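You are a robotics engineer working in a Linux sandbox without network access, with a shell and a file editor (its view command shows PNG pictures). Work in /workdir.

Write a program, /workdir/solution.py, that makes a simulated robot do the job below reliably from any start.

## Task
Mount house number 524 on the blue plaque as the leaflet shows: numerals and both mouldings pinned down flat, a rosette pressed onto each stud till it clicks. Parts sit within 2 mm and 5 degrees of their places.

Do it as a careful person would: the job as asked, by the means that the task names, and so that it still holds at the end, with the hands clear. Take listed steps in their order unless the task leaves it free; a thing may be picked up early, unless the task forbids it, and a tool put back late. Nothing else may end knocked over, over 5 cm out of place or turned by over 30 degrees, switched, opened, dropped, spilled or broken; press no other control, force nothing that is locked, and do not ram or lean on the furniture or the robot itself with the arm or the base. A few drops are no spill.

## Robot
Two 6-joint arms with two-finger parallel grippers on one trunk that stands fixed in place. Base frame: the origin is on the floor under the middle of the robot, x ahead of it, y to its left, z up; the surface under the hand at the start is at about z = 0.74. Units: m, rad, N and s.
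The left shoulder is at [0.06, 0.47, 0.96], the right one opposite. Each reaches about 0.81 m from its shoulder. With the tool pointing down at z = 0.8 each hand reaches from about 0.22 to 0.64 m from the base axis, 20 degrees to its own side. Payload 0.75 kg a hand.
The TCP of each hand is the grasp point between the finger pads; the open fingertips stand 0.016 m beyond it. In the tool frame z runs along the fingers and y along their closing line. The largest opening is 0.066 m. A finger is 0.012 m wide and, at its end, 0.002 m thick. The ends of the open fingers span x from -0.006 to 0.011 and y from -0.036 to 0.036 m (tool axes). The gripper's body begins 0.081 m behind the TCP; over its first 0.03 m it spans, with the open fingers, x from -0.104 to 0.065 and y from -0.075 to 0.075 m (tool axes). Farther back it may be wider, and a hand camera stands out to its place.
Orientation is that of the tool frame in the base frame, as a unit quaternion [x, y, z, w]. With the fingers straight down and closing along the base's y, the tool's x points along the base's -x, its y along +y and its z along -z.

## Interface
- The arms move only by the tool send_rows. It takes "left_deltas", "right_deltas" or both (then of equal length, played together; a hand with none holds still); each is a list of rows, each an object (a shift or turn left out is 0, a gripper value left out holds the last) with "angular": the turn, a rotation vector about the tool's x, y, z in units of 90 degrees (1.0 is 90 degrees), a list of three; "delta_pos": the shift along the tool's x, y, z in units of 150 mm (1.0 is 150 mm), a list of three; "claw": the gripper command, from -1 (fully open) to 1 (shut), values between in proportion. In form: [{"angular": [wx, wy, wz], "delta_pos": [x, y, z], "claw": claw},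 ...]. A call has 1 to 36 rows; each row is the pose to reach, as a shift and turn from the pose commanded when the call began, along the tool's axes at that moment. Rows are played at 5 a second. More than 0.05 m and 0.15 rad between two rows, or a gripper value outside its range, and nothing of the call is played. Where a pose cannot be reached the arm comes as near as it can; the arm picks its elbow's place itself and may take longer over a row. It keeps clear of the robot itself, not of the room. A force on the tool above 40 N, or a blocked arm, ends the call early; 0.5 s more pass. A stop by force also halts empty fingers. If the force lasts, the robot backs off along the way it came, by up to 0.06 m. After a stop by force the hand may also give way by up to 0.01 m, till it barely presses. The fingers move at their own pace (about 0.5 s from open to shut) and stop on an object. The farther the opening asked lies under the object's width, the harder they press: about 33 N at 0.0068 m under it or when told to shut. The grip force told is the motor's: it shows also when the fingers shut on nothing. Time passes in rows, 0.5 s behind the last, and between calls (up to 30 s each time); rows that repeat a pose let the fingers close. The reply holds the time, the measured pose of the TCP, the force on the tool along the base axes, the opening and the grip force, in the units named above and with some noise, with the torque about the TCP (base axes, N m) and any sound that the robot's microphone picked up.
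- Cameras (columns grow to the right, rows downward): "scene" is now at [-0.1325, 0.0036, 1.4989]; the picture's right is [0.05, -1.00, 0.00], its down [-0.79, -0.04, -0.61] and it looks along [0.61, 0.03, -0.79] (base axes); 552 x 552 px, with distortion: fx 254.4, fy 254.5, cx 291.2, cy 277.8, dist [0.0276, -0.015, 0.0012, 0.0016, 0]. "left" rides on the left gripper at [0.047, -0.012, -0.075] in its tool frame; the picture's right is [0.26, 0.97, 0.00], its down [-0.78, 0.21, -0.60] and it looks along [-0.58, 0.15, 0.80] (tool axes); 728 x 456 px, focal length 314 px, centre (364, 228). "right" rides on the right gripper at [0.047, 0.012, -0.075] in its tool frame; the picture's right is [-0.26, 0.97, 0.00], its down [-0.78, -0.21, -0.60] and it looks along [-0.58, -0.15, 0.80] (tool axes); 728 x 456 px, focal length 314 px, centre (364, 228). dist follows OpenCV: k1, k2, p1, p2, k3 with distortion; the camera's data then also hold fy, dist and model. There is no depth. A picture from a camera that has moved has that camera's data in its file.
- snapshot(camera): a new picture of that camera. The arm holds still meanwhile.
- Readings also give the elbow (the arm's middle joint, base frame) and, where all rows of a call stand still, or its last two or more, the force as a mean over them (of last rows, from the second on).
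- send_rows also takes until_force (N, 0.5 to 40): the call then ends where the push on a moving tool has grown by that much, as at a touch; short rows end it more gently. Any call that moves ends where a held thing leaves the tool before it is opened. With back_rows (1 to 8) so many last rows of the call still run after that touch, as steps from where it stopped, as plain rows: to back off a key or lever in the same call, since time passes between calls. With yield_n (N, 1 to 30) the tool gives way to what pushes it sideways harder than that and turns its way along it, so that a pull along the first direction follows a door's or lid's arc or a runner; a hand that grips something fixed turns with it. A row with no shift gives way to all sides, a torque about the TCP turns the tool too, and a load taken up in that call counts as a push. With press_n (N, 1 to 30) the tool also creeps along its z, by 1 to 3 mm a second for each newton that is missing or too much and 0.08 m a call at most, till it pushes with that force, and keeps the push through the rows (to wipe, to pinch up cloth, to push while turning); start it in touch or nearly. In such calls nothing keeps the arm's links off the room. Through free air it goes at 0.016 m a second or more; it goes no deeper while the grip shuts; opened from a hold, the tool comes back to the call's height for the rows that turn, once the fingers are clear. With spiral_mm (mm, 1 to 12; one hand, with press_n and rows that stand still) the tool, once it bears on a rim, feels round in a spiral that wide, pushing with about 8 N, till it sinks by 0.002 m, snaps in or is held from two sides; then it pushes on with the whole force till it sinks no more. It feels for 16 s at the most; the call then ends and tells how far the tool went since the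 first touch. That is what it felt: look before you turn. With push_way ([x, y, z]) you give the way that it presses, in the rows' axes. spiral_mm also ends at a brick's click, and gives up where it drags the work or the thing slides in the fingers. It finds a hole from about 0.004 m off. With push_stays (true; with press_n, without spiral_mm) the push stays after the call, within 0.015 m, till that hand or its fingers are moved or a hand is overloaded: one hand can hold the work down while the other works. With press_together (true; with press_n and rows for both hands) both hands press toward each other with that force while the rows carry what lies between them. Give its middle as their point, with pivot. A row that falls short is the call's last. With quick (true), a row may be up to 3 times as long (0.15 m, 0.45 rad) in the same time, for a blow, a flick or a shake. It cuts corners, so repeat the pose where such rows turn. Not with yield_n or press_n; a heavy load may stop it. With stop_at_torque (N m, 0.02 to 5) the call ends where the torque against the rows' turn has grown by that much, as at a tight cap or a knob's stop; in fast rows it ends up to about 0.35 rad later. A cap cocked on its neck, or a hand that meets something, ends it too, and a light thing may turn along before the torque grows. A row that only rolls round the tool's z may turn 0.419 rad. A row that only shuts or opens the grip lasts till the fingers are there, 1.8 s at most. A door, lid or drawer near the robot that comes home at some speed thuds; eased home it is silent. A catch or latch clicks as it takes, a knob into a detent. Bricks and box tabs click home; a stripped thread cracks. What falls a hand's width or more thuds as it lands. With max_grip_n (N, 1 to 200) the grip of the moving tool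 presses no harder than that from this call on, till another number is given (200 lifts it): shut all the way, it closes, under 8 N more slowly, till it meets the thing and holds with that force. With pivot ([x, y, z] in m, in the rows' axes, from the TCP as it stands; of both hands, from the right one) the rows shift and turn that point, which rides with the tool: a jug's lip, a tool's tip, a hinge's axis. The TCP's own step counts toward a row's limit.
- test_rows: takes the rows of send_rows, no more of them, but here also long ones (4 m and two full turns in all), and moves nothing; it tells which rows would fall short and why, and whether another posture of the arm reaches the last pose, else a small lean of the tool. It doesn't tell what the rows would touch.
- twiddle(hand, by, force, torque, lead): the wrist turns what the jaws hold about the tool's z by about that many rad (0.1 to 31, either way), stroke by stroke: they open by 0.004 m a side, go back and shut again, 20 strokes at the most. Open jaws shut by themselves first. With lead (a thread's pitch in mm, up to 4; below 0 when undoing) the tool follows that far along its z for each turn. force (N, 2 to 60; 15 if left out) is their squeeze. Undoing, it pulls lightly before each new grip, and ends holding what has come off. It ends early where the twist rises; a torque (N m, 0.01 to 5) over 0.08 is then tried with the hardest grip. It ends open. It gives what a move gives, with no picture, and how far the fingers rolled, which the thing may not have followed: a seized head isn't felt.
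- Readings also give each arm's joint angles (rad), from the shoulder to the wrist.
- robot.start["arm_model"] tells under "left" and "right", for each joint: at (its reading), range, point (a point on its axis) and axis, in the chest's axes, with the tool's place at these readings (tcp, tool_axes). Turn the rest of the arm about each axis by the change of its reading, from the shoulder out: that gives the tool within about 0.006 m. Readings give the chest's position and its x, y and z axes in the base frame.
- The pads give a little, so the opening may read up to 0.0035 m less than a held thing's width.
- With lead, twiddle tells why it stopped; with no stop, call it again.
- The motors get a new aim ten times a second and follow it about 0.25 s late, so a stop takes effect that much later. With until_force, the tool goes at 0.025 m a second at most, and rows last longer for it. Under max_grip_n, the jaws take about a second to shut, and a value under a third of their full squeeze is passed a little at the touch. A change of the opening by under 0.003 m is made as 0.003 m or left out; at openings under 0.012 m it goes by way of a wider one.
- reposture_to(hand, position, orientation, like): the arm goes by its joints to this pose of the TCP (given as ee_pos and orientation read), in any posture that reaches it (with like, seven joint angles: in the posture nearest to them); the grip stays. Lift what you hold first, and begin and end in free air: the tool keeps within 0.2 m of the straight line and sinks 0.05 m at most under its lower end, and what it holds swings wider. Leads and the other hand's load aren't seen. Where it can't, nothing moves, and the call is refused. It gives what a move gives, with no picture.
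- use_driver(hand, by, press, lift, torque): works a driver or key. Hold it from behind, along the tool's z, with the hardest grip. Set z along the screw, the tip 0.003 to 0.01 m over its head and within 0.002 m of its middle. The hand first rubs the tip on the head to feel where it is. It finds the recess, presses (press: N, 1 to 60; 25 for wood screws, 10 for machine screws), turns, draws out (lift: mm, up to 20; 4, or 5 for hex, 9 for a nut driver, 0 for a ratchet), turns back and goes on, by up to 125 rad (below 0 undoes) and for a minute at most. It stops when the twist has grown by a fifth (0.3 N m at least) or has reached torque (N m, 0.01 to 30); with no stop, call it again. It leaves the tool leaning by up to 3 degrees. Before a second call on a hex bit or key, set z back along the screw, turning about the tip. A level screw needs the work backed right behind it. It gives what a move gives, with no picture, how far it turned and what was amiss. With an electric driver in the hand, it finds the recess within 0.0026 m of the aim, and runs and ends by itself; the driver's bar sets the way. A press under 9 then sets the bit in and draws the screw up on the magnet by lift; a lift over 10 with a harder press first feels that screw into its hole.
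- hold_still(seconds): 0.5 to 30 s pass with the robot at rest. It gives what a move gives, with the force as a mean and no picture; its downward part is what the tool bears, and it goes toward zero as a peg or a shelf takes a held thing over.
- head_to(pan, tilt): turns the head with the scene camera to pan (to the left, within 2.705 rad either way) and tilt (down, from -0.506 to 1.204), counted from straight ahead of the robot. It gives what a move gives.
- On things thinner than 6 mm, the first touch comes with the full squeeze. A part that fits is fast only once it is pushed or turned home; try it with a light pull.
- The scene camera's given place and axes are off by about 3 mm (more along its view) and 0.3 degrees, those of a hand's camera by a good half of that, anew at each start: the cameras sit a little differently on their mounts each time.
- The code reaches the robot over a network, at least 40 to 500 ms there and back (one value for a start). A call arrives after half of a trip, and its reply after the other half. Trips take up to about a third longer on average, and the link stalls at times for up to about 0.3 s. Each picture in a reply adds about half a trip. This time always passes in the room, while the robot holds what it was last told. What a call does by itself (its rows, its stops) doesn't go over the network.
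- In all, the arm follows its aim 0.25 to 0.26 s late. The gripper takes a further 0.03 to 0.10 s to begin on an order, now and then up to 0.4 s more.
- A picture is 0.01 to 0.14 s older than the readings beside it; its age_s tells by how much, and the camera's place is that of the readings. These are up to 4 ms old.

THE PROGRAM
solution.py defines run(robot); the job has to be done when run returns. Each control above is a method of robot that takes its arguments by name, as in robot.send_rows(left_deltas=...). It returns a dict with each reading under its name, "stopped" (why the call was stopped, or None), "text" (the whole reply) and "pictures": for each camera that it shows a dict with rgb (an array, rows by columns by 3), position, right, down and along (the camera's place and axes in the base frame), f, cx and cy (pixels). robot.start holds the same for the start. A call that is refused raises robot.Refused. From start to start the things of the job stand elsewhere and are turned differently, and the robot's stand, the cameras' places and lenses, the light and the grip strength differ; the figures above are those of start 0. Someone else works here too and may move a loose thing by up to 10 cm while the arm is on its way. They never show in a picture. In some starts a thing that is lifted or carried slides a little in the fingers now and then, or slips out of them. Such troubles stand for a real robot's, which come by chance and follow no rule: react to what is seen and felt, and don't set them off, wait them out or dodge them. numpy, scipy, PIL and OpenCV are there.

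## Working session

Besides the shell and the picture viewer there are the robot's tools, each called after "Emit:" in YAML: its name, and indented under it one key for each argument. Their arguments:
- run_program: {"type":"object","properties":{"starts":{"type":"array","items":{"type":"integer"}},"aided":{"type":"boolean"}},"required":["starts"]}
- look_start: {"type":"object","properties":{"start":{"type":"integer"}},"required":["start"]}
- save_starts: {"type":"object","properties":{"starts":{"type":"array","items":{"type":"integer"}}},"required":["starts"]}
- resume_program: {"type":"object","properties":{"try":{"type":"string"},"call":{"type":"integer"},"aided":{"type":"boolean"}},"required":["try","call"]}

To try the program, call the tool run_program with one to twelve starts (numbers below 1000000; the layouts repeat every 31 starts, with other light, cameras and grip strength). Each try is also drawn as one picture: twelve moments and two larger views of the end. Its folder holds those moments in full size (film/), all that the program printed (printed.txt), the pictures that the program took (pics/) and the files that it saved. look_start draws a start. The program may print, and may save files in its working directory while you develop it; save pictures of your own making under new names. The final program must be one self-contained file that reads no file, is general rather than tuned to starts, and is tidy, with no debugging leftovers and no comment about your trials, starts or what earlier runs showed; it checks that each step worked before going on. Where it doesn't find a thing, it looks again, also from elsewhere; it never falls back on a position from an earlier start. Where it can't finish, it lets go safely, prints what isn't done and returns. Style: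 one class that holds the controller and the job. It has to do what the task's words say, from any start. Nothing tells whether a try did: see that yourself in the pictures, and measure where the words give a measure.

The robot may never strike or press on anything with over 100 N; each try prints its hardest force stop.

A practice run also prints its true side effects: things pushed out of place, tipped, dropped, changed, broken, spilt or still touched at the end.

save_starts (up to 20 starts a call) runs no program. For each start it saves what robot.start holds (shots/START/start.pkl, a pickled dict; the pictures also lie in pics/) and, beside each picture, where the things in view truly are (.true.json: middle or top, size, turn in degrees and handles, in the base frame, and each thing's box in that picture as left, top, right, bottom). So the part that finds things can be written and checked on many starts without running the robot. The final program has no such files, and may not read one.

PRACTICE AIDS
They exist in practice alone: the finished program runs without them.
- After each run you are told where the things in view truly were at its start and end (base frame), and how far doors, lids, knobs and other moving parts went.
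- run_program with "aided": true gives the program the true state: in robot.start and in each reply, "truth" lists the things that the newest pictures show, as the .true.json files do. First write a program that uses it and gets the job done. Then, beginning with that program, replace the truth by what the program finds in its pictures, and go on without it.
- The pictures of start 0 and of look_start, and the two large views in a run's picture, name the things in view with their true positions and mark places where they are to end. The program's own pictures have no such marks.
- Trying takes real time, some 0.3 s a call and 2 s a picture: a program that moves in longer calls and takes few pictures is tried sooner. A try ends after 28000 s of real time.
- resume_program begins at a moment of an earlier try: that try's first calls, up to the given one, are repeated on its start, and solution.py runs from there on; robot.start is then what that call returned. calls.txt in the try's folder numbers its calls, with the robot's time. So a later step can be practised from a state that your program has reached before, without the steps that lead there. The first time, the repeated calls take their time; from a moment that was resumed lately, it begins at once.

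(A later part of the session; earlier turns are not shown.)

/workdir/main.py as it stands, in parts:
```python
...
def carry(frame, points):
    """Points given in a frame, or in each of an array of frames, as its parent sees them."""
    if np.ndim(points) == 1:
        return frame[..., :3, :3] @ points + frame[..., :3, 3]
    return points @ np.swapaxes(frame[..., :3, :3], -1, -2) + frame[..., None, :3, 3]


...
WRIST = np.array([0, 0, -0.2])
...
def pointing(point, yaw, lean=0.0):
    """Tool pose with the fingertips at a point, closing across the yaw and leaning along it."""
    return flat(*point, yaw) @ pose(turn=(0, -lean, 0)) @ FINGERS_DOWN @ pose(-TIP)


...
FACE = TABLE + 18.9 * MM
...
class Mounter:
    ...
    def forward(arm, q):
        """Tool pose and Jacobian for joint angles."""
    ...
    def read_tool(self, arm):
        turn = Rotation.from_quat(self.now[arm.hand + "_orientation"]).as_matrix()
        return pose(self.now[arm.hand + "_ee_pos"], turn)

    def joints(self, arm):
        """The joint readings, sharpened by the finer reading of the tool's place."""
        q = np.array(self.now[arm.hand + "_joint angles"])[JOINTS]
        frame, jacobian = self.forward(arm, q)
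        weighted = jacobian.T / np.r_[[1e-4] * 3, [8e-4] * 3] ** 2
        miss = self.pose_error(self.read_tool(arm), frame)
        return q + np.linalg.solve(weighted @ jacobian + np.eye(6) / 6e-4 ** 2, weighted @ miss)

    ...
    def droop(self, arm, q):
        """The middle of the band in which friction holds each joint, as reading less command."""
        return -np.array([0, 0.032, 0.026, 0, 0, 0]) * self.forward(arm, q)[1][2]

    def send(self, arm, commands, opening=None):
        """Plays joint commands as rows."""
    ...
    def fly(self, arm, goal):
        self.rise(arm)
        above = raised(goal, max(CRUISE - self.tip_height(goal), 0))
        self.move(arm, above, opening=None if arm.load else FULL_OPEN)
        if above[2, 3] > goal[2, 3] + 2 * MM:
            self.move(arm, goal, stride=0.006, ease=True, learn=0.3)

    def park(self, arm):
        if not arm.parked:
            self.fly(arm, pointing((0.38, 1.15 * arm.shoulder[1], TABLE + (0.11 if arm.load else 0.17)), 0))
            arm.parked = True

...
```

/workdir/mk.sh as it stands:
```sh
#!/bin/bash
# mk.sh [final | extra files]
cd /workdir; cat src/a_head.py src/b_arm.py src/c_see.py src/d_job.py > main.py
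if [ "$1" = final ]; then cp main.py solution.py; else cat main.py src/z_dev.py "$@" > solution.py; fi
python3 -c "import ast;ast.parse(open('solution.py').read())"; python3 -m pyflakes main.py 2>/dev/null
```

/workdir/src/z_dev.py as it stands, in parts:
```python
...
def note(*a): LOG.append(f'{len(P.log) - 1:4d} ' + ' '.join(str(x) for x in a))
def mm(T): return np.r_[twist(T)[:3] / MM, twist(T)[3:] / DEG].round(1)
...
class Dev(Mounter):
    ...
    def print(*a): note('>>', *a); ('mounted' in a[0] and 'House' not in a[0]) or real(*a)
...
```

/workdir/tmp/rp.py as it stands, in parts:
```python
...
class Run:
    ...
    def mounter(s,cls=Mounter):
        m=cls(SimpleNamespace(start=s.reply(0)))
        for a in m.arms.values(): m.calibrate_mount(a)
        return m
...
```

```bash
cd /workdir/tmp; cat > t2.py <<'EOF'
from rp import *
D=np.load('D.npy'); D=D[D[:,2]>FACE+.0155]; ims=[]
r=Run(23,0); m=r.mounter(); C=[];P=[];Q=[];EE=[]
for k,h in (((0,1),1),((2,),1),((3,),1),((0,1),0),((2,),0),((3,),0)):
    d=D[np.isin(D[:,0],k)&(D[:,1]==h)]; a=m.arms['right' if h else 'left']
    d=d[(np.abs(d[:,[5,6,8]])>.005).all(1)]
    E=d[:,16:22].copy()
    for j in range(6):
        s=np.sign(d[:,4+j])
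        for g in (1,-1): E[s==g,j]-=np.median(E[s==g,j])
    for x,e in zip(d,E):
        if abs(e[1])>.012: continue
        T,J=m.forward(a,x[40:46]); C.append(J@e); q=Rotation.from_matrix(T[:3,:3]); P.append(np.r_[T[:3,3],carry(T,WRIST),q.as_euler('xyz'),q.as_rotvec(),q.as_quat()]); Q.append(x[40:46]); EE.append(e)
C=np.array(C);P=np.array(P);Q=np.array(Q);EE=np.array(EE); print(len(C),(C.std(0)*1e3).round(2))
def pg(x,e,W):
    e=np.clip(e-e.mean(),-2.5*e.std(),2.5*e.std()); p=np.abs(np.exp(1j*W[:,None]*x)@e)**2/len(e)/e.var(); return f'{2*np.pi/W[p.argmax()]*1e3:.3f}:{p.max():.0f}'
W=np.arange(20,9000,.7)
for i in range(3): print('pos',i,[pg(P[:,j],C[:,i],W) for j in range(6)])
W=np.arange(5,2500,.2)
for i in range(3,6): print('rot',i,[pg(P[:,j],C[:,i],W) for j in range(6,16)])
for i in range(6): print('joint',i,[pg(Q[:,j],EE[:,i],W) for j in range(6)])
print(np.corrcoef(EE.T).round(2)); w,v=np.linalg.eigh(np.cov(EE.T)); print((np.sqrt(w)*1e3).round(1)); print(v.T.round(2))
EOF
python3 t2.py
```

```text
407 [1.17 1.04 1.75 3.34 4.18 3.06]
pos 0 ['0.970:8', '12.526:7', '20.847:8', '1.934:8', '0.781:10', '21.141:11']
pos 1 ['2.519:11', '0.761:9', '2.914:9', '1.069:8', '28.354:10', '2.905:11']
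pos 2 ['7.015:10', '64.775:13', '20.702:18', '0.931:6', '2.488:8', '20.236:18']
rot 3 ['7.434:7', '2.832:8', '280.499:11', '4.512:9', '16.119:8', '2.553:6', '19.321:12', '5.292:12', '11.495:5', '7.207:6']
rot 4 ['2.642:7', '2.967:8', '2.915:8', '3.277:9', '33.315:8', '2.783:10', '2.750:8', '3.287:6', '8.766:5', '21.711:5']
rot 5 ['10.368:8', '19.226:7', '22.440:10', '34.907:9', '48.332:9', '5.974:6', '11.541:9', '2.535:6', '8.950:5', '4.238:5']
joint 0 ['91.061:8', '7.088:7', '4.359:8', '3.743:5', '10.592:8', '23.083:8']
joint 1 ['4.963:9', '47.963:7', '81.388:8', '2.524:5', '5.587:8', '68.744:10']
joint 2 ['10.223:9', '2.825:9', '8.004:11', '2.719:6', '3.450:9', '45.203:7']
joint 3 ['81.812:6', '29.526:6', '49.474:8', '2.622:5', '90.797:8', '6.470:8']
joint 4 ['2.559:9', '2.826:7', '8.014:14', '2.718:8', '3.447:8', '44.062:7']
joint 5 ['5.970:8', '7.087:9', '21.562:12', '3.746:3', '9.002:9', '29.197:12']
[[ 1.   -0.02 -0.01 -0.36  0.03  0.44]
 [-0.02  1.   -0.6  -0.04  0.45 -0.  ]
 [-0.01 -0.6   1.    0.06 -0.72  0.03]
 [-0.36 -0.04  0.06  1.   -0.04 -0.48]
 [ 0.03  0.45 -0.72 -0.04  1.    0.04]
 [ 0.44 -0.    0.03 -0.48  0.04  1.  ]]
[1.7 2.2 2.7 3.2 4.2 8.2]
[[ 0.96  0.04  0.02  0.17  0.   -0.2 ]
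 [ 0.04  0.05  0.13 -0.84  0.11 -0.51]
 [ 0.06 -0.74 -0.54 -0.14 -0.36 -0.04]
 [ 0.01  0.59 -0.28 -0.13 -0.75  0.04]
 [-0.26  0.03 -0.07  0.47 -0.09 -0.84]
 [ 0.01  0.31 -0.78 -0.02  0.54  0.  ]]
```

```bash
cd /workdir; cat > expI.py <<'EOF'
class Ex(Dev):
    def work(m):
        a = m.arms['right']; m.park(m.arms['left'])
        m.fly(a, pointing((0.45, -0.15, 0.86), 0.5))
        def show(tag):
            q = m.joints(a); note(tag, ((q - a.command - m.droop(a, q)) * 1e3).round(1), mm(m.read_tool(a))[:3])
        d = np.array([3, 5, 5, 5, -10, 5]) * 1e-3
        m.send(a, [a.command + d * k for k in range(1, 5)]); show('go')
        for s, n in ((.002, 5), (.03, 8), (.12, 14), (.3, 12)):
            for i in range(n): m.send(a, [a.command + d * s]); show(f'{s}')
        for i in range(8): m.send(a, [a.command + d * .06 * k for k in range(1, 9)]); show('8x.06')
EOF
./mk.sh expI.py
```

```text
(no output)
```

Emit:
run_program:
  starts: [0]

```text
start 0: the program ran to its end; ended at 58 s after 52 calls; force stops 0; side effects: none; picture: runs/025_start0/film.png
truly, at the start (base frame, m): blue house plaque middle [0.549, 0.036, 0.752], turned 90.0 degrees; numeral five middle [0.551, 0.316, 0.755], turned -99.0 degrees; numeral two middle [0.448, 0.369, 0.755], turned -99.0 degrees; numeral four middle [0.575, 0.47, 0.755], turned -99.0 degrees; gold moulding middle [0.567, -0.276, 0.755], turned 9.0 degrees; gold moulding middle [0.575, -0.331, 0.755], turned 9.0 degrees; gold rosette middle [0.5, -0.418, 0.75], turned 99.0 degrees; gold rosette middle [0.558, -0.409, 0.75], turned 99.0 degrees; gold rosette middle [0.615, -0.4, 0.75], turned 99.0 degrees; gold rosette middle [0.673, -0.392, 0.75], turned 99.0 degrees; trim tray middle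 [0.578, -0.345, 0.747], turned -81.0 degrees; orange t-shirt middle [0.497, -0.59, 0.775], its own corners (two of the hem, then the upper outer ends) [[0.416, -0.585, 0.742], [0.492, -0.567, 0.741], [0.513, -0.688, 0.741], [0.436, -0.517, 0.743]], the middle of its top edge [0.589, -0.643, 0.742], 17% lying open; numeral tray middle [0.509, 0.402, 0.747], turned -99.0 degrees
truly, at the end (base frame, m): blue house plaque middle [0.549, 0.036, 0.752], turned 90.0 degrees; numeral five middle [0.551, 0.316, 0.755], turned -99.0 degrees; numeral two middle [0.448, 0.369, 0.755], turned -99.0 degrees; numeral four middle [0.575, 0.47, 0.755], turned -99.0 degrees; gold moulding middle [0.567, -0.276, 0.755], turned 9.0 degrees; gold moulding middle [0.575, -0.331, 0.755], turned 9.0 degrees; gold rosette middle [0.5, -0.418, 0.75], turned 99.0 degrees; gold rosette middle [0.558, -0.409, 0.75], turned 99.0 degrees; numeral three middle [0.461, 0.452, 0.755], turned -99.0 degrees; numeral tray middle [0.509, 0.402, 0.747], turned -99.0 degrees; trim tray middle [0.578, -0.345, 0.747], turned -81.0 degrees; numeral seven middle [0.563, 0.393, 0.755], turned -99.0 degrees; house number leaflet middle [0.801, 0.067, 0.873], turned -83.0 degrees
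```

```bash
cd /workdir; cat runs/025_start0/notes.txt
```

```text
   5 go [-0.1 -7.8 -9.9 -4.6  2.2  2.4] [ 449.4 -139.   861.5]
   6 0.002 [ 0.1 -7.4 -9.9 -4.8  2.7  2.5] [ 449.3 -139.   861.3]
   7 0.002 [ 0.2 -7.4 -9.3 -4.8  2.3  2.5] [ 449.2 -139.   861.1]
   8 0.002 [ 0.5 -6.5 -9.  -4.7  1.9  2.6] [ 449.  -138.9  860.5]
   9 0.002 [ 0.5 -6.2 -9.  -4.7  1.8  2.6] [ 449.  -138.9  860.3]
  10 0.002 [ 0.5 -6.  -8.9 -4.4  2.2  2.5] [ 448.9 -138.9  860.2]
  11 0.03 [ 0.7 -6.2 -7.6 -4.8  1.2  2.5] [ 448.6 -139.   859.9]
  12 0.03 [ 0.7 -6.3 -7.  -4.9  0.3  2.4] [ 448.5 -139.   859.7]
  13 0.03 [ 0.4 -5.7 -0.4 -4.2 -1.8  2. ] [ 447.3 -140.   857.4]
  14 0.03 [ 0.3 -6.4  1.3 -4.4 -3.3  1.9] [ 447.2 -140.1  857.2]
  15 0.03 [ 0.2 -6.4  1.2 -4.5 -3.   1.7] [ 447.2 -140.1  857.1]
  16 0.03 [ 0.2 -6.4  1.2 -4.7 -2.7  1.6] [ 447.1 -140.1  857. ]
  17 0.03 [ 0.1 -6.4  1.  -4.8 -2.5  1.4] [ 447.1 -140.1  856.9]
  18 0.03 [-0.1 -6.2  0.8 -5.  -2.5  1.3] [ 447.2 -140.1  856.7]
  19 0.12 [-0.4 -6.5  0.  -5.6 -2.3  0.7] [ 447.4 -139.9  856.6]
  20 0.12 [-0.6 -6.9 -0.4 -6.4 -3.1  0.1] [ 447.6 -139.7  856.4]
  21 0.12 [ 0.5 -7.8  2.3 -7.2 -3.9  1.4] [ 446.7 -139.6  855.7]
  22 0.12 [ 0.1 -8.3  2.3 -7.8 -4.   0.8] [ 446.7 -139.6  855.5]
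  23 0.12 [-0.2 -9.1  2.4 -1.2 -3.8  0.8] [ 445.9 -138.4  855.4]
  24 0.12 [ 0.1 -7.3  0.5 -1.2 -1.9  0.4] [ 445.5 -138.1  854.6]
  25 0.12 [-0.1 -7.8  0.  -1.8 -0.7 -0.2] [ 445.4 -138.1  854.5]
  26 0.12 [ 1.1 -8.4 -0.1 -2.9  1.4  0.5] [ 444.7 -137.8  854.4]
  27 0.12 [ 0.5 -8.4 -0.5 -2.3  2.3 -0.4] [ 444.6 -137.8  854. ]
  28 0.12 [ 0.2 -8.8 -1.  -2.9  3.4 -1. ] [ 444.6 -137.8  853.9]
  29 0.12 [-0.2 -8.6 -2.3 -3.5  4.5 -1.5] [ 444.7 -137.7  853.7]
  30 0.12 [ 1.5 -8.5 -3.1 -5.1  3.8 -0. ] [ 444.4 -136.8  853.3]
  31 0.12 [ 1.  -8.6 -2.3 -4.8  3.9 -0.8] [ 444.2 -136.9  852.8]
  32 0.12 [ 1.1 -7.8 -3.1  0.   2.5  0. ] [ 443.8 -135.6  852.1]
  33 0.3 [ 0.3 -9.1 -0.7 -1.2 -0.1  0.4] [ 443.7 -135.6  850.9]
  34 0.3 [-0.4 -9.1 -1.9 -2.9  3.1 -1. ] [ 443.4 -135.7  850. ]
  35 0.3 [ -1.3 -10.2  -2.9  -3.9   1.7  -1.9] [ 443.8 -135.3  849.6]
  36 0.3 [ -2.4 -11.6  -1.6  -3.6   0.6  -3.1] [ 443.7 -135.1  848.8]
  37 0.3 [  0.1 -12.6   0.2  -5.5  -0.1  -0.8] [ 442.3 -134.1  847.7]
  38 0.3 [ -0.5 -13.5   0.5  -6.9  -0.4  -2.2] [ 442.2 -134.   846.9]
  39 0.3 [-1.1 -7.4 -0.3 -5.   1.   3.3] [ 441.1 -133.9  842.9]
  40 0.3 [-2.1 -7.7 -2.6  0.4  0.8  2.4] [ 440.9 -132.4  842.6]
  41 0.3 [-1.  -9.1 -1.9 -1.4 -0.1  0.9] [ 440.3 -131.7  841.9]
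  42 0.3 [ -1.7 -10.5   0.4  -2.8  -1.5  -0.6] [ 439.9 -131.9  840.8]
  43 0.3 [ -0.4 -10.3  -0.4  -4.7  -1.2  -0.2] [ 439.5 -131.   839.8]
  44 0.3 [ -1.1 -11.3  -1.6  -6.2   1.6  -1.6] [ 439.3 -131.   839.4]
  45 8x.06 [ -1.8 -10.8  -3.9  -0.4  -0.7  -0.8] [ 438.8 -128.9  837.9]
  46 8x.06 [-1.8 -8.7  0.8 -1.5 -2.8  0.2] [ 437.1 -129.2  833.8]
  47 8x.06 [ -1.  -10.4  -2.   -4.    1.5   0.6] [ 436.5 -128.2  833.5]
  48 8x.06 [  1.8 -10.   -2.   -6.6   0.3   2.2] [ 435.1 -126.7  831.5]
  49 8x.06 [ 0.7 -3.5 -5.1 -3.   1.2  1.1] [ 434.2 -125.8  827.2]
  50 8x.06 [-0.4 -5.6 -2.8 -5.9  2.9 -1.2] [ 433.3 -126.5  825.8]
  51 8x.06 [-1.9 -7.6 -4.7 -1.5  4.  -0. ] [ 433.1 -125.1  825.5]
  52 8x.06 [-0.2 -9.4 -5.4 -4.2  5.4 -0. ] [ 432.1 -124.   824.7]
```

```bash
cd /workdir/tmp; cat > t2.py <<'EOF'
from rp import *
D=np.load('D.npy'); D=D[D[:,2]>FACE+.0155]
r=Run(23,0); m=r.mounter()
def rob(X,y):
    w=np.ones(len(y))
    for _ in range(20):
        b=np.linalg.lstsq(X*w[:,None],y*w,rcond=None)[0]; e=y-X@b; w=1/np.sqrt(1+(e/.005)**2)**2
    return (b*1e3).round(1),(1480*np.median(np.abs(e))).round(1)
for j in range(6):
  print('joint',j); XX=[];YY=[]
  for k,h in (((0,1),1),((2,),1),((3,),1),((0,1),0),((2,),0),((3,),0)):
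    d=D[np.isin(D[:,0],k)&(D[:,1]==h)&(np.abs(D[:,4+j])>.008)&(np.abs(D[:,4:10]).max(1)<.4)]; a=m.arms['right' if h else 'left']
    X=[];y=[]
    for x in d:
        q=x[34:40]; T,J=m.forward(a,q); lean=np.cross(J[3:].T,T[:3,2])[:,2]; lw=J[2]-.2*lean
        s=np.sign(x[4+j]); X.append([s,1,lw[j],lean[j]]+([lw[1]-lw[2]] if j==1 else [])); y.append(q[j]-x[40+j])
    X=np.array(X); y=np.array(y); XX.append(X);YY.append(y)
    if len(y)>12: print('  ',k,h,len(y),'s,1',*rob(X[:,:2],y),'' if j not in(1,2,4) else rob(X if j!=4 else X[:,[0,1,3]],y))
  X=np.vstack(XX);y=np.concatenate(YY); print('  all',rob(X,y),X.mean(0).round(2),X.std(0).round(2))
EOF
python3 t2.py
```

```text
joint 0
  all (array([-0.6,  0.8,  0. ,  0. ]), 1.8) [-0.29  1.    0.    0.  ] [0.96 0.   0.   0.  ]
joint 1
   (0, 1) 1 95 s,1 [-16.4  23.3] 4.6 (array([-15.4,   5.3, -13. ,   6.1, -47.2]), 2.8)
   (2,) 1 35 s,1 [-14.7  22.2] 3.3 (array([ -16.8,   52. ,  360.3,    8.3, -641.2]), 1.7)
   (3,) 1 40 s,1 [-16.1  27. ] 3.2 (array([ -15.7,   17.6,   97.3,    8.5, -249. ]), 2.7)
   (0, 1) 0 49 s,1 [-15.9  21.2] 4.1 (array([ -15.3,   33.7,  154.6,  265.6, -304.6]), 2.2)
   (2,) 0 29 s,1 [-14.7  20.2] 3.5 (array([ -14.3,    9.8,    7.1, -118.8,  -52.3]), 2.5)
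   (3,) 0 29 s,1 [-15.2  21.4] 4.4 (array([ -15.7,   36.6,  188.9,   12.8, -338. ]), 1.8)
  all (array([ -15.6,   16.8,   70.7,    2.3, -174.2]), 3.3) [ 0.11  1.   -0.5  -0.11 -0.24] [0.99 0.   0.06 0.14 0.04]
joint 2
   (0, 1) 1 88 s,1 [-5.8  5.8] 3.6 (array([ -5.8,   2.6, -16.7,   5.9]), 3.1)
   (2,) 1 36 s,1 [-5.9  8.6] 4.7 (array([ -6.5,  -1. , -34.1, -11.7]), 3.5)
   (3,) 1 32 s,1 [-7.   4.7] 5.0 (array([-6.9, 22.8, 75.6, -0.8]), 3.6)
   (0, 1) 0 41 s,1 [-6.1  6.9] 4.3 (array([ -6.5, -18. , -91.1, -72.6]), 2.9)
   (2,) 0 23 s,1 [-7.4  6.7] 3.5 (array([ -6.8,   4.2, -32.4, 245.6]), 2.9)
   (3,) 0 23 s,1 [-6.6  9.8] 10.3 (array([ -1.1,  51.5, 163.4,  26.3]), 4.6)
  all (array([ -5.8,  -0.2, -30.9,   9. ]), 4.3) [-0.05  1.   -0.27 -0.11] [1.   0.   0.02 0.14]
joint 3
   (0, 1) 1 48 s,1 [-0.6 -0.3] 2.4 
   (3,) 1 15 s,1 [-2.   3.4] 2.2 
  all (array([   -0.2,    -1.2, 22006. ,     5. ]), 2.7) [ 0.22  1.    0.   -0.03] [0.98 0.   0.   0.1 ]
joint 4
   (0, 1) 1 102 s,1 [-2.6  1.2] 4.1 (array([-3.2,  0.1, -6.7]), 3.7)
   (2,) 1 38 s,1 [-4.2 -1.1] 3.1 (array([-4. , -1.7, -5.2]), 2.7)
   (3,) 1 42 s,1 [-5.3  4.1] 4.6 (array([-5.4,  3.4, -4. ]), 4.9)
   (0, 1) 0 52 s,1 [-1.9  2.6] 4.0 (array([ -2.5,   7.6, 187.4]), 3.8)
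   (2,) 0 30 s,1 [-4.2  1.5] 3.6 (array([-4.5,  2.4, 41.9]), 3.6)
   (3,) 0 30 s,1 [-6.7 -2.9] 8.0 (array([-6.9, -1.8, 11. ]), 6.6)
  all (array([    -3. ,      1.6, -18806. ,     -9.3]), 4.4) [-0.05  1.    0.   -0.1 ] [1.   0.   0.   0.14]
joint 5
   (0, 1) 1 52 s,1 [-0.2  0.6] 2.6 
   (2,) 1 13 s,1 [-0.2  2.1] 3.4 
   (3,) 1 15 s,1 [-2.9 -2. ] 2.7 
  all (array([    -0.5,      1.7, 342680.8,  19380.9]), 3.1) [-0.32  1.   -0.   -0.  ] [0.95 0.   0.   0.  ]
```

```bash
cd /workdir && wc -l src/*.py && cat mk.sh && cat src/a_head.py
```

```text
  237 src/a_head.py
  249 src/b_arm.py
  410 src/c_see.py
  498 src/d_job.py
   71 src/z_dev.py
 1465 total
#!/bin/bash
# mk.sh [final | extra files]
cd /workdir; cat src/a_head.py src/b_arm.py src/c_see.py src/d_job.py > main.py
if [ "$1" = final ]; then cp main.py solution.py; else cat main.py src/z_dev.py "$@" > solution.py; fi
python3 -c "import ast;ast.parse(open('solution.py').read())"; python3 -m pyflakes main.py 2>/dev/null
"""Mounts house number 524 on the blue plaque: three numerals, two mouldings, four rosettes.

The arms read their own pose only roughly, so every reach ends on what the hand's camera sees. The plaque, whose
shape is known, also serves to learn each arm's errors. Where a place on it is out of easy reach, the plaque is first
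drawn nearer by one of its studs.
"""
from types import SimpleNamespace

import cv2
import numpy as np
from scipy import fft, ndimage
from scipy.spatial.transform import Rotation

MM = 1e-3
DEG = np.pi / 180


def pose(position=(0, 0, 0), turn=(0, 0, 0)):
    """Rigid pose from a position and a rotation vector or matrix."""
    out = np.eye(4)
    turn = np.array(turn, float)
    out[:3, :3] = turn if turn.ndim == 2 else cv2.Rodrigues(turn)[0]
    out[:3, 3] = position
    return out


def flat(x, y, z, yaw):
    """Level pose, or an array of them."""
    x, y, z, yaw = np.broadcast_arrays(x, y, z, yaw)
    out = np.tile(np.eye(4), x.shape + (1, 1))
    out[..., 0, 0] = out[..., 1, 1] = np.cos(yaw)
    out[..., 1, 0], out[..., 0, 1] = np.sin(yaw), -np.sin(yaw)
    out[..., :3, 3] = np.stack([x, y, z], -1)
    return out


def inverse(frame):
    return np.linalg.inv(frame)


def twist(frame):
    """Position and rotation vector of a pose, as six numbers."""
    return np.r_[frame[:3, 3], Rotation.from_matrix(frame[:3, :3]).as_rotvec()]


def adjoint(frame):
    """Turns a small motion given in a frame into the same motion given in its parent."""
    out = np.zeros((6, 6))
    out[:3, :3] = out[3:, 3:] = frame[:3, :3]
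    out[:3, 3:] = np.cross(frame[:3, 3], frame[:3, :3].T).T
    return out


def doubt(millimetres, degrees, frame=np.eye(4)):
    """Covariance of a pose whose shifts and turns are unsure by so much along the axes of a frame."""
    sizes = np.r_[np.ones(3) * millimetres * MM, np.ones(3) * degrees * DEG]
    return adjoint(frame) @ np.diag(sizes ** 2) @ adjoint(frame).T


def nudged(frame, step):
    return frame @ pose(step[:3], step[3:])


def raised(frame, height):
    return pose((0, 0, height)) @ frame


def heading(frame):
    return np.arctan2(frame[..., 1, 0], frame[..., 0, 0])


def carry(frame, points):
    """Points given in a frame, or in each of an array of frames, as its parent sees them."""
    if np.ndim(points) == 1:
        return frame[..., :3, :3] @ points + frame[..., :3, 3]
    return points @ np.swapaxes(frame[..., :3, :3], -1, -2) + frame[..., None, :3, 3]


def unit(vectors):
    return vectors / np.maximum(np.linalg.norm(vectors, axis=-1, keepdims=True), 1e-12)


def at_height(points, z):
    return np.c_[points, np.full(len(points), z)]


def wrap(angle):
    return (angle + np.pi) % (2 * np.pi) - np.pi


def circle(radius):
    angles = np.arange(0, 360, 15) * DEG
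    return radius * np.c_[np.cos(angles), np.sin(angles)]


def rectangle(half_length, half_width):
    return np.array([(-1, -1), (1, -1), (1, 1), (-1, 1)]) * (half_length, half_width)


def lathed(*profile):
    """Points on a round body with the given radii and heights in millimetres."""
    return np.vstack([at_height(circle(radius), z) for radius, z in profile]) * MM


def whiteness(rgb):
    return np.log(rgb.min(-1) + 12)


def darkness(rgb):
    return -np.log(rgb.max(-1) + 12)


def goldness(rgb):
    return np.log((rgb[..., 0] + 12) / (rgb[..., 2] + 12))


def blueness(rgb):
    return -goldness(rgb)


def lustre(rgb):
    """Goldness that is the same for all shades of the metal and does not fade in a highlight."""
    return np.minimum(goldness(rgb) + 0.6 * np.clip((rgb[..., 0] - 238) / 15, 0, 1), 0.95)


def deep_gold(rgb):
    """Goldness that is blind to wood against the table."""
    return np.clip(goldness(rgb), 0.6, 1.1)


def shape(cue, outline=None, thick=0.0, solid=None, lines=None, spacing=1.5 * MM, blur=1.0, border=5 * MM, colour=None):
    """A thing as the cameras see it: an outline with a thickness, a convex solid or some straight edges.

    The cue falls across its edges; it is searched for by its colour.
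    """
    return SimpleNamespace(cue=cue, colour=colour or cue, outline=outline, thick=thick, solid=solid, lines=lines,
                           spacing=spacing, blur=blur, border=border)


# The robot. Points of the hand are in the tool's frame.
JOINTS = [0, 1, 3, 4, 5, 6]
STIFFNESS = np.array([45, 160, 170, 115, 115, 115])
SLIGHT = np.array([0.4, 0.6, 0.8, 2.0, 1.5, 2.0]) * 1e-3
FULL_OPEN = 0.066
TIP = np.array([2.3, 0, 16.5]) * MM
WRIST = np.array([0, 0, -0.2])
PALM = at_height(rectangle(0.085, 0.075) - (0.02, 0), -0.081)
BLADE = np.array([(7.5, 0.5, 17.5), (8, 2.5, 17.5), (-2.2, 0.5, 17.6), (-2.2, 2, 17.6), (-30, 8, -60), (-30, 27, -60),
                  (13.8, 17.2, -14), (16, 27, -40), (19, 6, -38), (18, 8, -60)]) * MM
BLADE_EDGES = np.array([[(12.72, 14.36, -8), (8.25, 2.83, 16)], [(6, 0.49, 17.47), (-1.49, 0.49, 17.61)],
                        [(-4.07, 0.98, 12), (-17.32, 4.6, -25)]]) * MM
KNUCKLE = np.array([(x, y, z) for x, z in ((14, -37), (21, -39), (25.5, -44), (25, -51), (19, -58), (15, -66), (0, -66))
                    for y in (6, 27)]) * MM
FINGERS_DOWN = pose(turn=np.diag([-1.0, 1, -1]))


def pointing(point, yaw, lean=0.0):
    """Tool pose with the fingertips at a point, closing across the yaw and leaning along it."""
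    return flat(*point, yaw) @ pose(turn=(0, -lean, 0)) @ FINGERS_DOWN @ pose(-TIP)


# The table, and the plaque in its own frame: x to the right along its face, y up towards the hanger.
TABLE = 0.74
TABLE_FREE = (0.2, 0.73)
CRUISE = TABLE + 0.07
FACE = TABLE + 18.9 * MM
BOARD = np.array([(s * (189.6 - 25.9 * (i % 2)), s * 21.8 * (i - 3)) for s in (1, -1) for i in range(7)]) * MM
HANGER = np.array([0, 77, -17]) * MM
RIM = at_height(np.vstack([BOARD, [(0, 0.09)], [(x, y) for x in np.linspace(-0.16, 0.16, 11) for y in (-0.066, 0.066)]]), 0)
RINGS = at_height(np.array([(-100, 51), (100, 51), (-100, -51), (100, -51), (-66, 29.85), (-66, -26),
                            (4, 29.7), (4, -26), (70.6, 29.85), (76.1, -26)]), 0.4) * MM
STUDS = at_height(rectangle(140, 46), 0) * MM
STUD_WIDTH = 8.4 * MM
DRAG_RADIUS = 0.175
PLAQUE = shape(blueness, BOARD, 18.4 * MM, spacing=4 * MM, blur=2.0, border=20 * MM)
STUD = shape(goldness, solid=lathed((3.15, 5.5), (4.4, 3.3)), blur=2.0)
TRAYS = {"left": shape(goldness, rectangle(0.115, 0.12), border=25 * MM),
         "right": shape(goldness, rectangle(0.115, 0.14), border=25 * MM)}


# The parts. Each has its origin in the middle of its top.
def grips(point, yaws, leans):
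    """Tool poses, in a part's frame, that take it at a point; a leaning fingertip stays a little higher."""
    return np.array([pointing(np.add(point, (0, 0, 2.5 * abs(np.sin(lean * DEG)))) * MM, yaw * DEG, lean * DEG)
                     for yaw in yaws for lean in leans])


LEANS = (-24, -16, -8, 0, 8, 16, 24, 32, 40)


def numeral(waist, pins, corners):
    outline = np.reshape(corners, (-1, 2)) * MM
    return SimpleNamespace(
        hand="left", shape=shape(whiteness, outline), body=np.vstack([at_height(outline, z) for z in (0, -0.01)]),
        pins=at_height(np.array(pins), -20) * MM, turns=np.zeros(1), grips=grips((0, waist, -7), (-90, 90), LEANS),
        width=46 * MM, openings=(FULL_OPEN, FULL_OPEN), rest=TABLE + 24.5 * MM, tilts=(0, -18 * DEG, 18 * DEG),
        loose=((3, 1.5, 3), (1.5, 5, 2.5)), entry=10 * MM, snaps=False)


FIVE = numeral(-12, [(4, 29.85), (4, -26)], [
    (-21.2, -3.4), (-8.5, -5.6), (-6.4, -2.7), (-3.7, -1), (0.8, -0.6), (4.2, -2), (6.5, -4.9), (7.7, -9.1),
    (7.4, -13.7), (5.9, -17.3), (3.2, -19.7), (-0.3, -20.6), (-4.1, -20), (-6.9, -18.2), (-8.8, -15.1), (-9.5, -11.2),
    (-23.7, -11.2), (-22.8, -18.7), (-19.8, -25.3), (-14.4, -30.5), (-7.4, -33.3), (1.4, -34.1), (8.2, -33.2),
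    (14.7, -30), (19.7, -24.7), (22.7, -18.4), (23.7, -11.2), (23, -3.4), (20.6, 2.9), (16.3, 8.1), (10.7, 11.1),
    (4.7, 12), (-0.5, 11.4), (-4.8, 9.6), (-7.4, 7.6), (-6.7, 17.4), (19.5, 17.5), (19.5, 34), (-18.8, 34.1)])
TWO = numeral(12, [(4, 29.7), (4, -26)], [
    (23.6, -34.2), (23.6, -17.6), (-1.2, -17.6), (4, -13.4), (9.8, -8.7), (15.9, -3.1), (19.6, 1.7), (22.2, 7.1),
    (23.1, 13.7), (22.3, 20.3), (19.3, 26.5), (14.2, 31), (7.9, 33.5), (1.2, 34.2), (-6.2, 33.6), (-12.8, 31.3),
    (-18, 27.4), (-21.7, 21.6), (-23.3, 15.3), (-23.4, 9.1), (-8.5, 9.2), (-8.4, 13.5), (-7, 17), (-4.6, 19.4),
    (-0.9, 20.3), (2.9, 19.7), (5.3, 17.6), (6.7, 14.3), (5.9, 10.1), (3.3, 6.5), (-2.3, 0.8), (-9.6, -6), (-16.6, -13),
    (-20.4, -18), (-22.6, -22.4), (-23.5, -27.1), (-23.6, -34.2)])
FOUR = numeral(-12.8, [(0.6, 29.85), (6.1, -26)], [
    (-11.7, 23.7), (-15.1, 13.5), (-19, 3.5), (-23.6, -5.9), (-23.5, -20.4), (1.8, -20.4), (1.8, -34.1), (16.3, -34.1),
    (16.3, -20.5), (23.6, -20.4), (23.5, -6.1), (16.3, -6), (16.3, 27.6), (9.8, 27.6), (8.1, 22), (5.2, 14.8),
    (1.8, 7.7), (1.7, -5.9), (-12.9, -6), (-6.3, 4), (-1.4, 13), (2.3, 21.2), (4.7, 27.9), (6.1, 34.1), (-9, 34)])
BAR = np.array([(x, side * y, z) for x in np.linspace(-115, 115, 11) for side in (1, -1)
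                for y, z in ((4.3, 0), (5.35, -0.45), (5.8, -1.5), (5.8, -10))]) * MM
MOULDING = SimpleNamespace(
    hand="right", shape=shape(lustre, rectangle(0.115, 0.006), solid=BAR, blur=2.0, border=8 * MM, colour=deep_gold), body=BAR,
    pins=np.array([(-100, 0, -20), (100, 0, -20)]) * MM, turns=np.array([0, np.pi]), grips=grips((0, 0, -7), (0, 180), LEANS),
    width=11.2 * MM, openings=(0.036, 0.02), rest=TABLE + 24.5 * MM, tilts=(0,),
    loose=((0.6, 0.5, 1), (0.3, 2, 0.4)), entry=10 * MM, snaps=False)
CAP = lathed((9.9, -12), (9.9, -3.4), (8, -1.06), (4, -0.4), (0.1, 0))
ROSETTE = SimpleNamespace(
    hand="right", shape=shape(goldness, circle(0.0105), solid=CAP, spacing=1 * MM, blur=1.5, colour=deep_gold), body=CAP,
    pins=np.array([(0, 0, -12)]) * MM, turns=np.arange(0, 360, 30) * DEG, grips=grips((0, 0, -9), range(0, 360, 30), LEANS[3:]),
    width=19 * MM, openings=(0.044, 0.034), rest=TABLE + 16 * MM, tilts=(0,),
    loose=((2, 0.7, 2), (0.5, 3, 0.5)), entry=5.5 * MM, snaps=True)

# The leaflet's steps, in its order: name, part, and its place on the plaque in millimetres.
STEPS = [("numeral 5", FIVE, (-70, 0, 10.9)), ("numeral 2", TWO, (0, 0, 10.9)), ("numeral 4", FOUR, (70, 0, 10.9)),
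         ("upper moulding", MOULDING, (0, 51, 10.9)), ("lower moulding", MOULDING, (0, -51, 10.9)),
         ("upper left rosette", ROSETTE, (-140, 46, 12)), ("upper right rosette", ROSETTE, (140, 46, 12)),
         ("lower left rosette", ROSETTE, (-140, -46, 12)), ("lower right rosette", ROSETTE, (140, -46, 12))]
FEELERS = np.array([(0, 0), (0, 0), (1.5, 0), (-1.5, 0), (0, 1.5), (0, -1.5), (3, 0), (-3, 0)]) * MM
```

```bash
cd /workdir && cat src/b_arm.py
```

```text
class Mounter:
    """The controller and the job. A check that fails raises RuntimeError, and the step is begun anew."""

    def __init__(self, robot):
        self.robot = robot
        self.now = robot.start
        self.arms = {hand: self.describe_arm(hand) for hand in ("left", "right")}
        # Ten error terms for each arm, then the plaque's x, y and yaw, with their covariance.
        self.state = np.zeros(23)
        self.spread = np.diag(np.r_[[0.05] * 6, [0.03] * 4, [0.05] * 6, [0.03] * 4, 1, 1, 1] ** 2)
        self.steps = [SimpleNamespace(name=name, part=part, seat=pose(np.array(place) * MM), done=False, last_seen=None)
                      for name, part, place in STEPS]
        self.trays = {}
        self.snapped = False

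    # ------------------------------------------------------------------ kinematics

    def describe_arm(self, hand):
        model, chest, picture = self.now["arm_model"][hand], np.array(self.now["chest position"]), self.now["pictures"][hand]
        arm = SimpleNamespace(
            hand=hand, at=np.array(model["at"])[JOINTS], limits=np.array(model["range"])[JOINTS],
            points=np.array(model["point"])[JOINTS] + chest, axes=unit(np.array(model["axis"])[JOINTS]),
            home=pose(model["tcp"] + chest, Rotation.from_matrix(np.array(model["tool_axes"]).T).as_matrix()),
            slot=slice(0, 10) if hand == "left" else slice(10, 20), play=np.array([[1.5, 15, 6, 2, 3, 2]] * 2) * 1e-3,
            first_picture=picture, load=None, parked=False, in_step=False, calibrated=False)
        arm.shoulder = arm.points[1]
        arm.command = arm.at.copy()
        arm.mount = arm.told_mount = inverse(self.read_tool(arm)) @ self.told_camera(picture)
        return arm

    @staticmethod
    def forward(arm, q):
        """Tool pose and Jacobian for joint angles."""
        frame, axes, points = np.eye(4), np.empty((6, 3)), np.empty((6, 3))
        for i in range(6):
            axes[i], points[i] = frame[:3, :3] @ arm.axes[i], carry(frame, arm.points[i])
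            joint = pose(turn=arm.axes[i] * (q[i] - arm.at[i]))
            joint[:3, 3] = arm.points[i] - joint[:3, :3] @ arm.points[i]
            frame = frame @ joint
        frame = frame @ arm.home
        return frame, np.vstack([np.cross(axes, frame[:3, 3] - points).T, axes.T])

    @staticmethod
    def pose_error(goal, frame):
        return np.r_[goal[:3, 3] - frame[:3, 3], twist(goal @ inverse(frame))[3:]]

    def solve(self, arm, goal, q):
        """Joint angles near q that put the tool at the goal, or None."""
        q = np.array(q, float)
        for _ in range(40):
            frame, jacobian = self.forward(arm, q)
            error = self.pose_error(goal, frame)
            if np.abs(error).max() < 1e-6:
                return q
            step = np.linalg.solve(jacobian.T @ jacobian + 1e-6 * np.eye(6), jacobian.T @ error)
            q += step * min(1, 0.4 / np.abs(step).max())
        return None

    def bend(self, arm, q, state=None):
        """How far the true joint angles lie from the ones that are read: offsets, and sag under gravity."""
        terms = (self.state if state is None else state)[arm.slot]
        frame, jacobian = self.forward(arm, q)
        lever = jacobian[2] - 0.12 * np.cross(jacobian[3:].T, frame[:3, 2])[:, 2]
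        return terms[:6] + np.r_[0, terms[6:], 0] * lever

    def true_tool(self, arm, q=None, state=None):
        q = self.joints(arm) if q is None else q
        return self.forward(arm, q + self.bend(arm, q, state))[0]

    def read_tool(self, arm):
        turn = Rotation.from_quat(self.now[arm.hand + "_orientation"]).as_matrix()
        return pose(self.now[arm.hand + "_ee_pos"], turn)

    def joints(self, arm):
        """The joint readings, sharpened by the finer reading of the tool's place."""
        q = np.array(self.now[arm.hand + "_joint angles"])[JOINTS]
        frame, jacobian = self.forward(arm, q)
        weighted = jacobian.T / np.r_[[1e-4] * 3, [8e-4] * 3] ** 2
        miss = self.pose_error(self.read_tool(arm), frame)
        return q + np.linalg.solve(weighted @ jacobian + np.eye(6) / 6e-4 ** 2, weighted @ miss)

    def gap(self, arm):
        return self.now[arm.hand + "_finger_gap"]

    def push(self, arm):
        return self.now[arm.hand + "_contact_force"][2]

    def posture(self, arm, goal, near=None):
        """Joint readings at which the tool is truly at the goal, or None if that is out of reach."""
        wrist = carry(goal, WRIST) - arm.shoulder
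        if not 0.2 < np.linalg.norm(wrist) < 0.602:
            return None
        side, azimuth = np.sign(arm.axes[0, 2]), np.arctan2(wrist[1], wrist[0])
        seed = np.array([side * azimuth, 0.5, 1.3, 0, 1.34, side * wrap(azimuth - heading(goal @ FINGERS_DOWN))])
        q = self.solve(arm, goal, seed if near is None else near + self.bend(arm, near))
        if q is None:
            return None
        q -= self.bend(arm, q - self.bend(arm, q))
        if near is None:
            q[5] = wrap(q[5])
        inside = np.all(q > arm.limits[:, 0] + 0.03) and np.all(q < arm.limits[:, 1] - 0.03)
        return q if inside and q[2] > 0.15 else None

    @staticmethod
    def strain(arm, tools):
        """How awkward tool poses are for an arm: near 0 is easy, infinite is not to be tried."""
        wrist = carry(tools, WRIST) - arm.shoulder
        reach = np.linalg.norm(wrist, axis=-1)
        roll = np.abs(wrap(np.arctan2(wrist[..., 1], wrist[..., 0]) - heading(tools) + np.pi))
        lean = np.arccos(np.clip(-tools[..., 2, 2], -1, 1))
        palm = carry(tools, PALM)
        cost = ((np.maximum(reach - 0.55, 0) / 0.035) ** 2 + (np.maximum(0.43 - reach, 0) / 0.06) ** 2
                + (lean / 0.35) ** 2 + 0.04 * roll ** 2 + (np.maximum(palm[..., 0].max(-1) - TABLE_FREE[1], 0) / 0.02) ** 2)
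        allowed = ((reach < 0.587) & (roll < 2.75) & (tools[..., 0, 3] > TABLE_FREE[0] + 0.04)
                   & (palm[..., 2].min(-1) > TABLE + 0.035))
        return np.where(allowed, cost, np.inf)

    # ------------------------------------------------------------------ motion

    def droop(self, arm, q):
        """The middle of the band in which friction holds each joint, as reading less command."""
        return -np.array([0, 0.032, 0.026, 0, 0, 0]) * self.forward(arm, q)[1][2]

    def send(self, arm, commands, opening=None):
        """Plays joint commands as rows."""
        arm.parked = False
        for first in range(0, len(commands), 26):
            origin, rows = inverse(self.forward(arm, arm.command)[0]), []
            for q in commands[first:first + 26]:
                step = twist(origin @ self.forward(arm, q)[0])
                rows.append({"delta_pos": (step[:3] / 0.15).tolist(), "angular": (step[3:] / (np.pi / 2)).tolist()})
                if opening is not None:
                    rows[-1]["claw"] = float(np.clip(1 - 2 * opening / FULL_OPEN, -1, 1))
            self.now = self.robot.send_rows(**{arm.hand + "_deltas": rows})
            arm.command = np.array(q)
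            self.snapped |= any(line.startswith("heard") and "snap" in line for line in self.now["text"].splitlines())
            if self.now["stopped"] or "out of reach" in self.now["text"]:
                arm.command, arm.in_step = self.joints(arm), False
                raise RuntimeError(self.now["stopped"] or "a row was out of reach")

    def get_in_step(self, arm):
        """Gives the arm an absolute command, from which its rows can count again."""
        q = self.joints(arm)
        arm.command, arm.in_step = q - self.droop(arm, q), True
        frame = self.forward(arm, arm.command)[0]
        self.now = self.robot.reposture_to(
            hand=arm.hand, position=frame[:3, 3].tolist(), orientation=Rotation.from_matrix(frame[:3, :3]).as_quat().tolist(),
            like=list(self.now[arm.hand + "_joint angles"]))

    def follow(self, arm, path, ease=False, learn=0.0, opening=None, force=0.0):
        """Leads the joints along a path, each command ahead by the joint's play, and learns that play from where they stop.

        With a force, the soft joints are also strained so that the tool bears straight down.
        """
        start = last = self.joints(arm)
        way, commands = np.zeros(6), []
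        if ease:
            way = np.sign(path[-1] - start) * (np.abs(path[-1] - start) > SLIGHT)
            commands.append((arm.command + start - self.droop(arm, start) + way * np.where(way > 0, *arm.play)) / 2)
        for q in path:
            going = np.abs(q - last) > SLIGHT
            way, last = np.where(going, np.sign(q - last), way), np.where(going, q, last)
            commands.append(q - self.droop(arm, q) + way * np.where(way > 0, *arm.play))
        strain = force * self.forward(arm, start)[1][2] / STIFFNESS
        if force:
            commands.insert(0, (arm.command + commands[0] + strain) / 2)
        self.send(arm, np.array(commands + commands[-1:]) - strain, opening)
        short = way * (path[-1] - self.joints(arm))
        arm.play += learn * np.clip(short, -0.006, 0.006) * [way > 0, way < 0]

    def route(self, arm, q, goal, stride):
        """Joint angles that take the wrist straight to a goal and turn the tool about the upright, so that a load stays level."""
        end = self.posture(arm, goal)
        if end is None:
            raise RuntimeError("out of reach")
        start = self.true_tool(arm, q)
        by_joints = np.sign(arm.axes[0, 2]) * ((end - q)[0] - (end - q)[5])
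        swing = by_joints + wrap(heading(goal) - heading(start) - by_joints)
        rest = twist(inverse(start) @ flat(0, 0, 0, -swing) @ goal)[3:]
        wrist = carry(start, WRIST)
        shift = carry(goal, WRIST) - wrist
        length = max(np.linalg.norm(shift), np.linalg.norm(goal[:3, 3] - start[:3, 3]))
        count = int(np.ceil(max(length / stride, np.hypot(swing, np.linalg.norm(rest)) / 0.1, 1)))
        path = []
        for share in np.arange(1, count + 1) / count:
            frame = flat(0, 0, 0, share * swing) @ start @ pose(turn=share * rest)
            frame[:3, 3] += wrist + share * shift - carry(frame, WRIST)
            frame[2, 3] = start[2, 3] + share * (goal[2, 3] - start[2, 3])
            path.append(self.posture(arm, frame, path[-1] if path else q))
            if path[-1] is None:
                count = int(np.ceil(max(np.abs(end - q).sum() / 0.08, count)))
                return list(np.linspace(q, end, count + 1)[1:])
        return path

    def move(self, arm, *goals, stride=0.025, **manner):
        """Takes the tool through true poses."""
        path = [self.joints(arm)]
        for goal in goals:
            path += self.route(arm, path[-1], goal, stride)
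        self.follow(arm, path[1:], **manner)

    def creep(self, arm, goal, learn=0.5):
        """A short, slow move, which the sticky joints follow best."""
        self.move(arm, goal, stride=2.5 * MM, ease=True, learn=learn)

    def relax(self, arm):
        """Takes the tension out of the arm where it stands."""
        self.follow(arm, [self.joints(arm)])

    def set_fingers(self, arm, opening):
        self.send(arm, [arm.command] * 4, opening)

    def tip_height(self, tool):
        return carry(tool, TIP)[2]

    def rise(self, arm):
        """Lifts the hand straight up to cruising height, slowly at first."""
        here = self.true_tool(arm)
        missing = CRUISE - self.tip_height(here)
        if missing > 0.012:
            start = self.joints(arm)
            try:
                path = self.route(arm, start, raised(here, min(missing, 0.018)), 0.004)
                path += self.route(arm, path[-1], raised(here, missing), 0.015)
            except RuntimeError:
                path = list(np.linspace(start, start - [0, missing / 0.5, 0, 0, 0, 0], 8)[1:])
            self.follow(arm, path, ease=True)
        if not arm.in_step:
            self.get_in_step(arm)

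    def travel(self, arm, goal):
        """Goes to a pose at cruising height or above, with the other arm out of the way."""
        for other in self.arms.values():
            if other is not arm:
                self.park(other)
        self.fly(arm, goal)

    def fly(self, arm, goal):
        self.rise(arm)
        above = raised(goal, max(CRUISE - self.tip_height(goal), 0))
        self.move(arm, above, opening=None if arm.load else FULL_OPEN)
        if above[2, 3] > goal[2, 3] + 2 * MM:
            self.move(arm, goal, stride=0.006, ease=True, learn=0.3)

    def park(self, arm):
        if not arm.parked:
            self.fly(arm, pointing((0.38, 1.15 * arm.shoulder[1], TABLE + (0.11 if arm.load else 0.17)), 0))
            arm.parked = True
```

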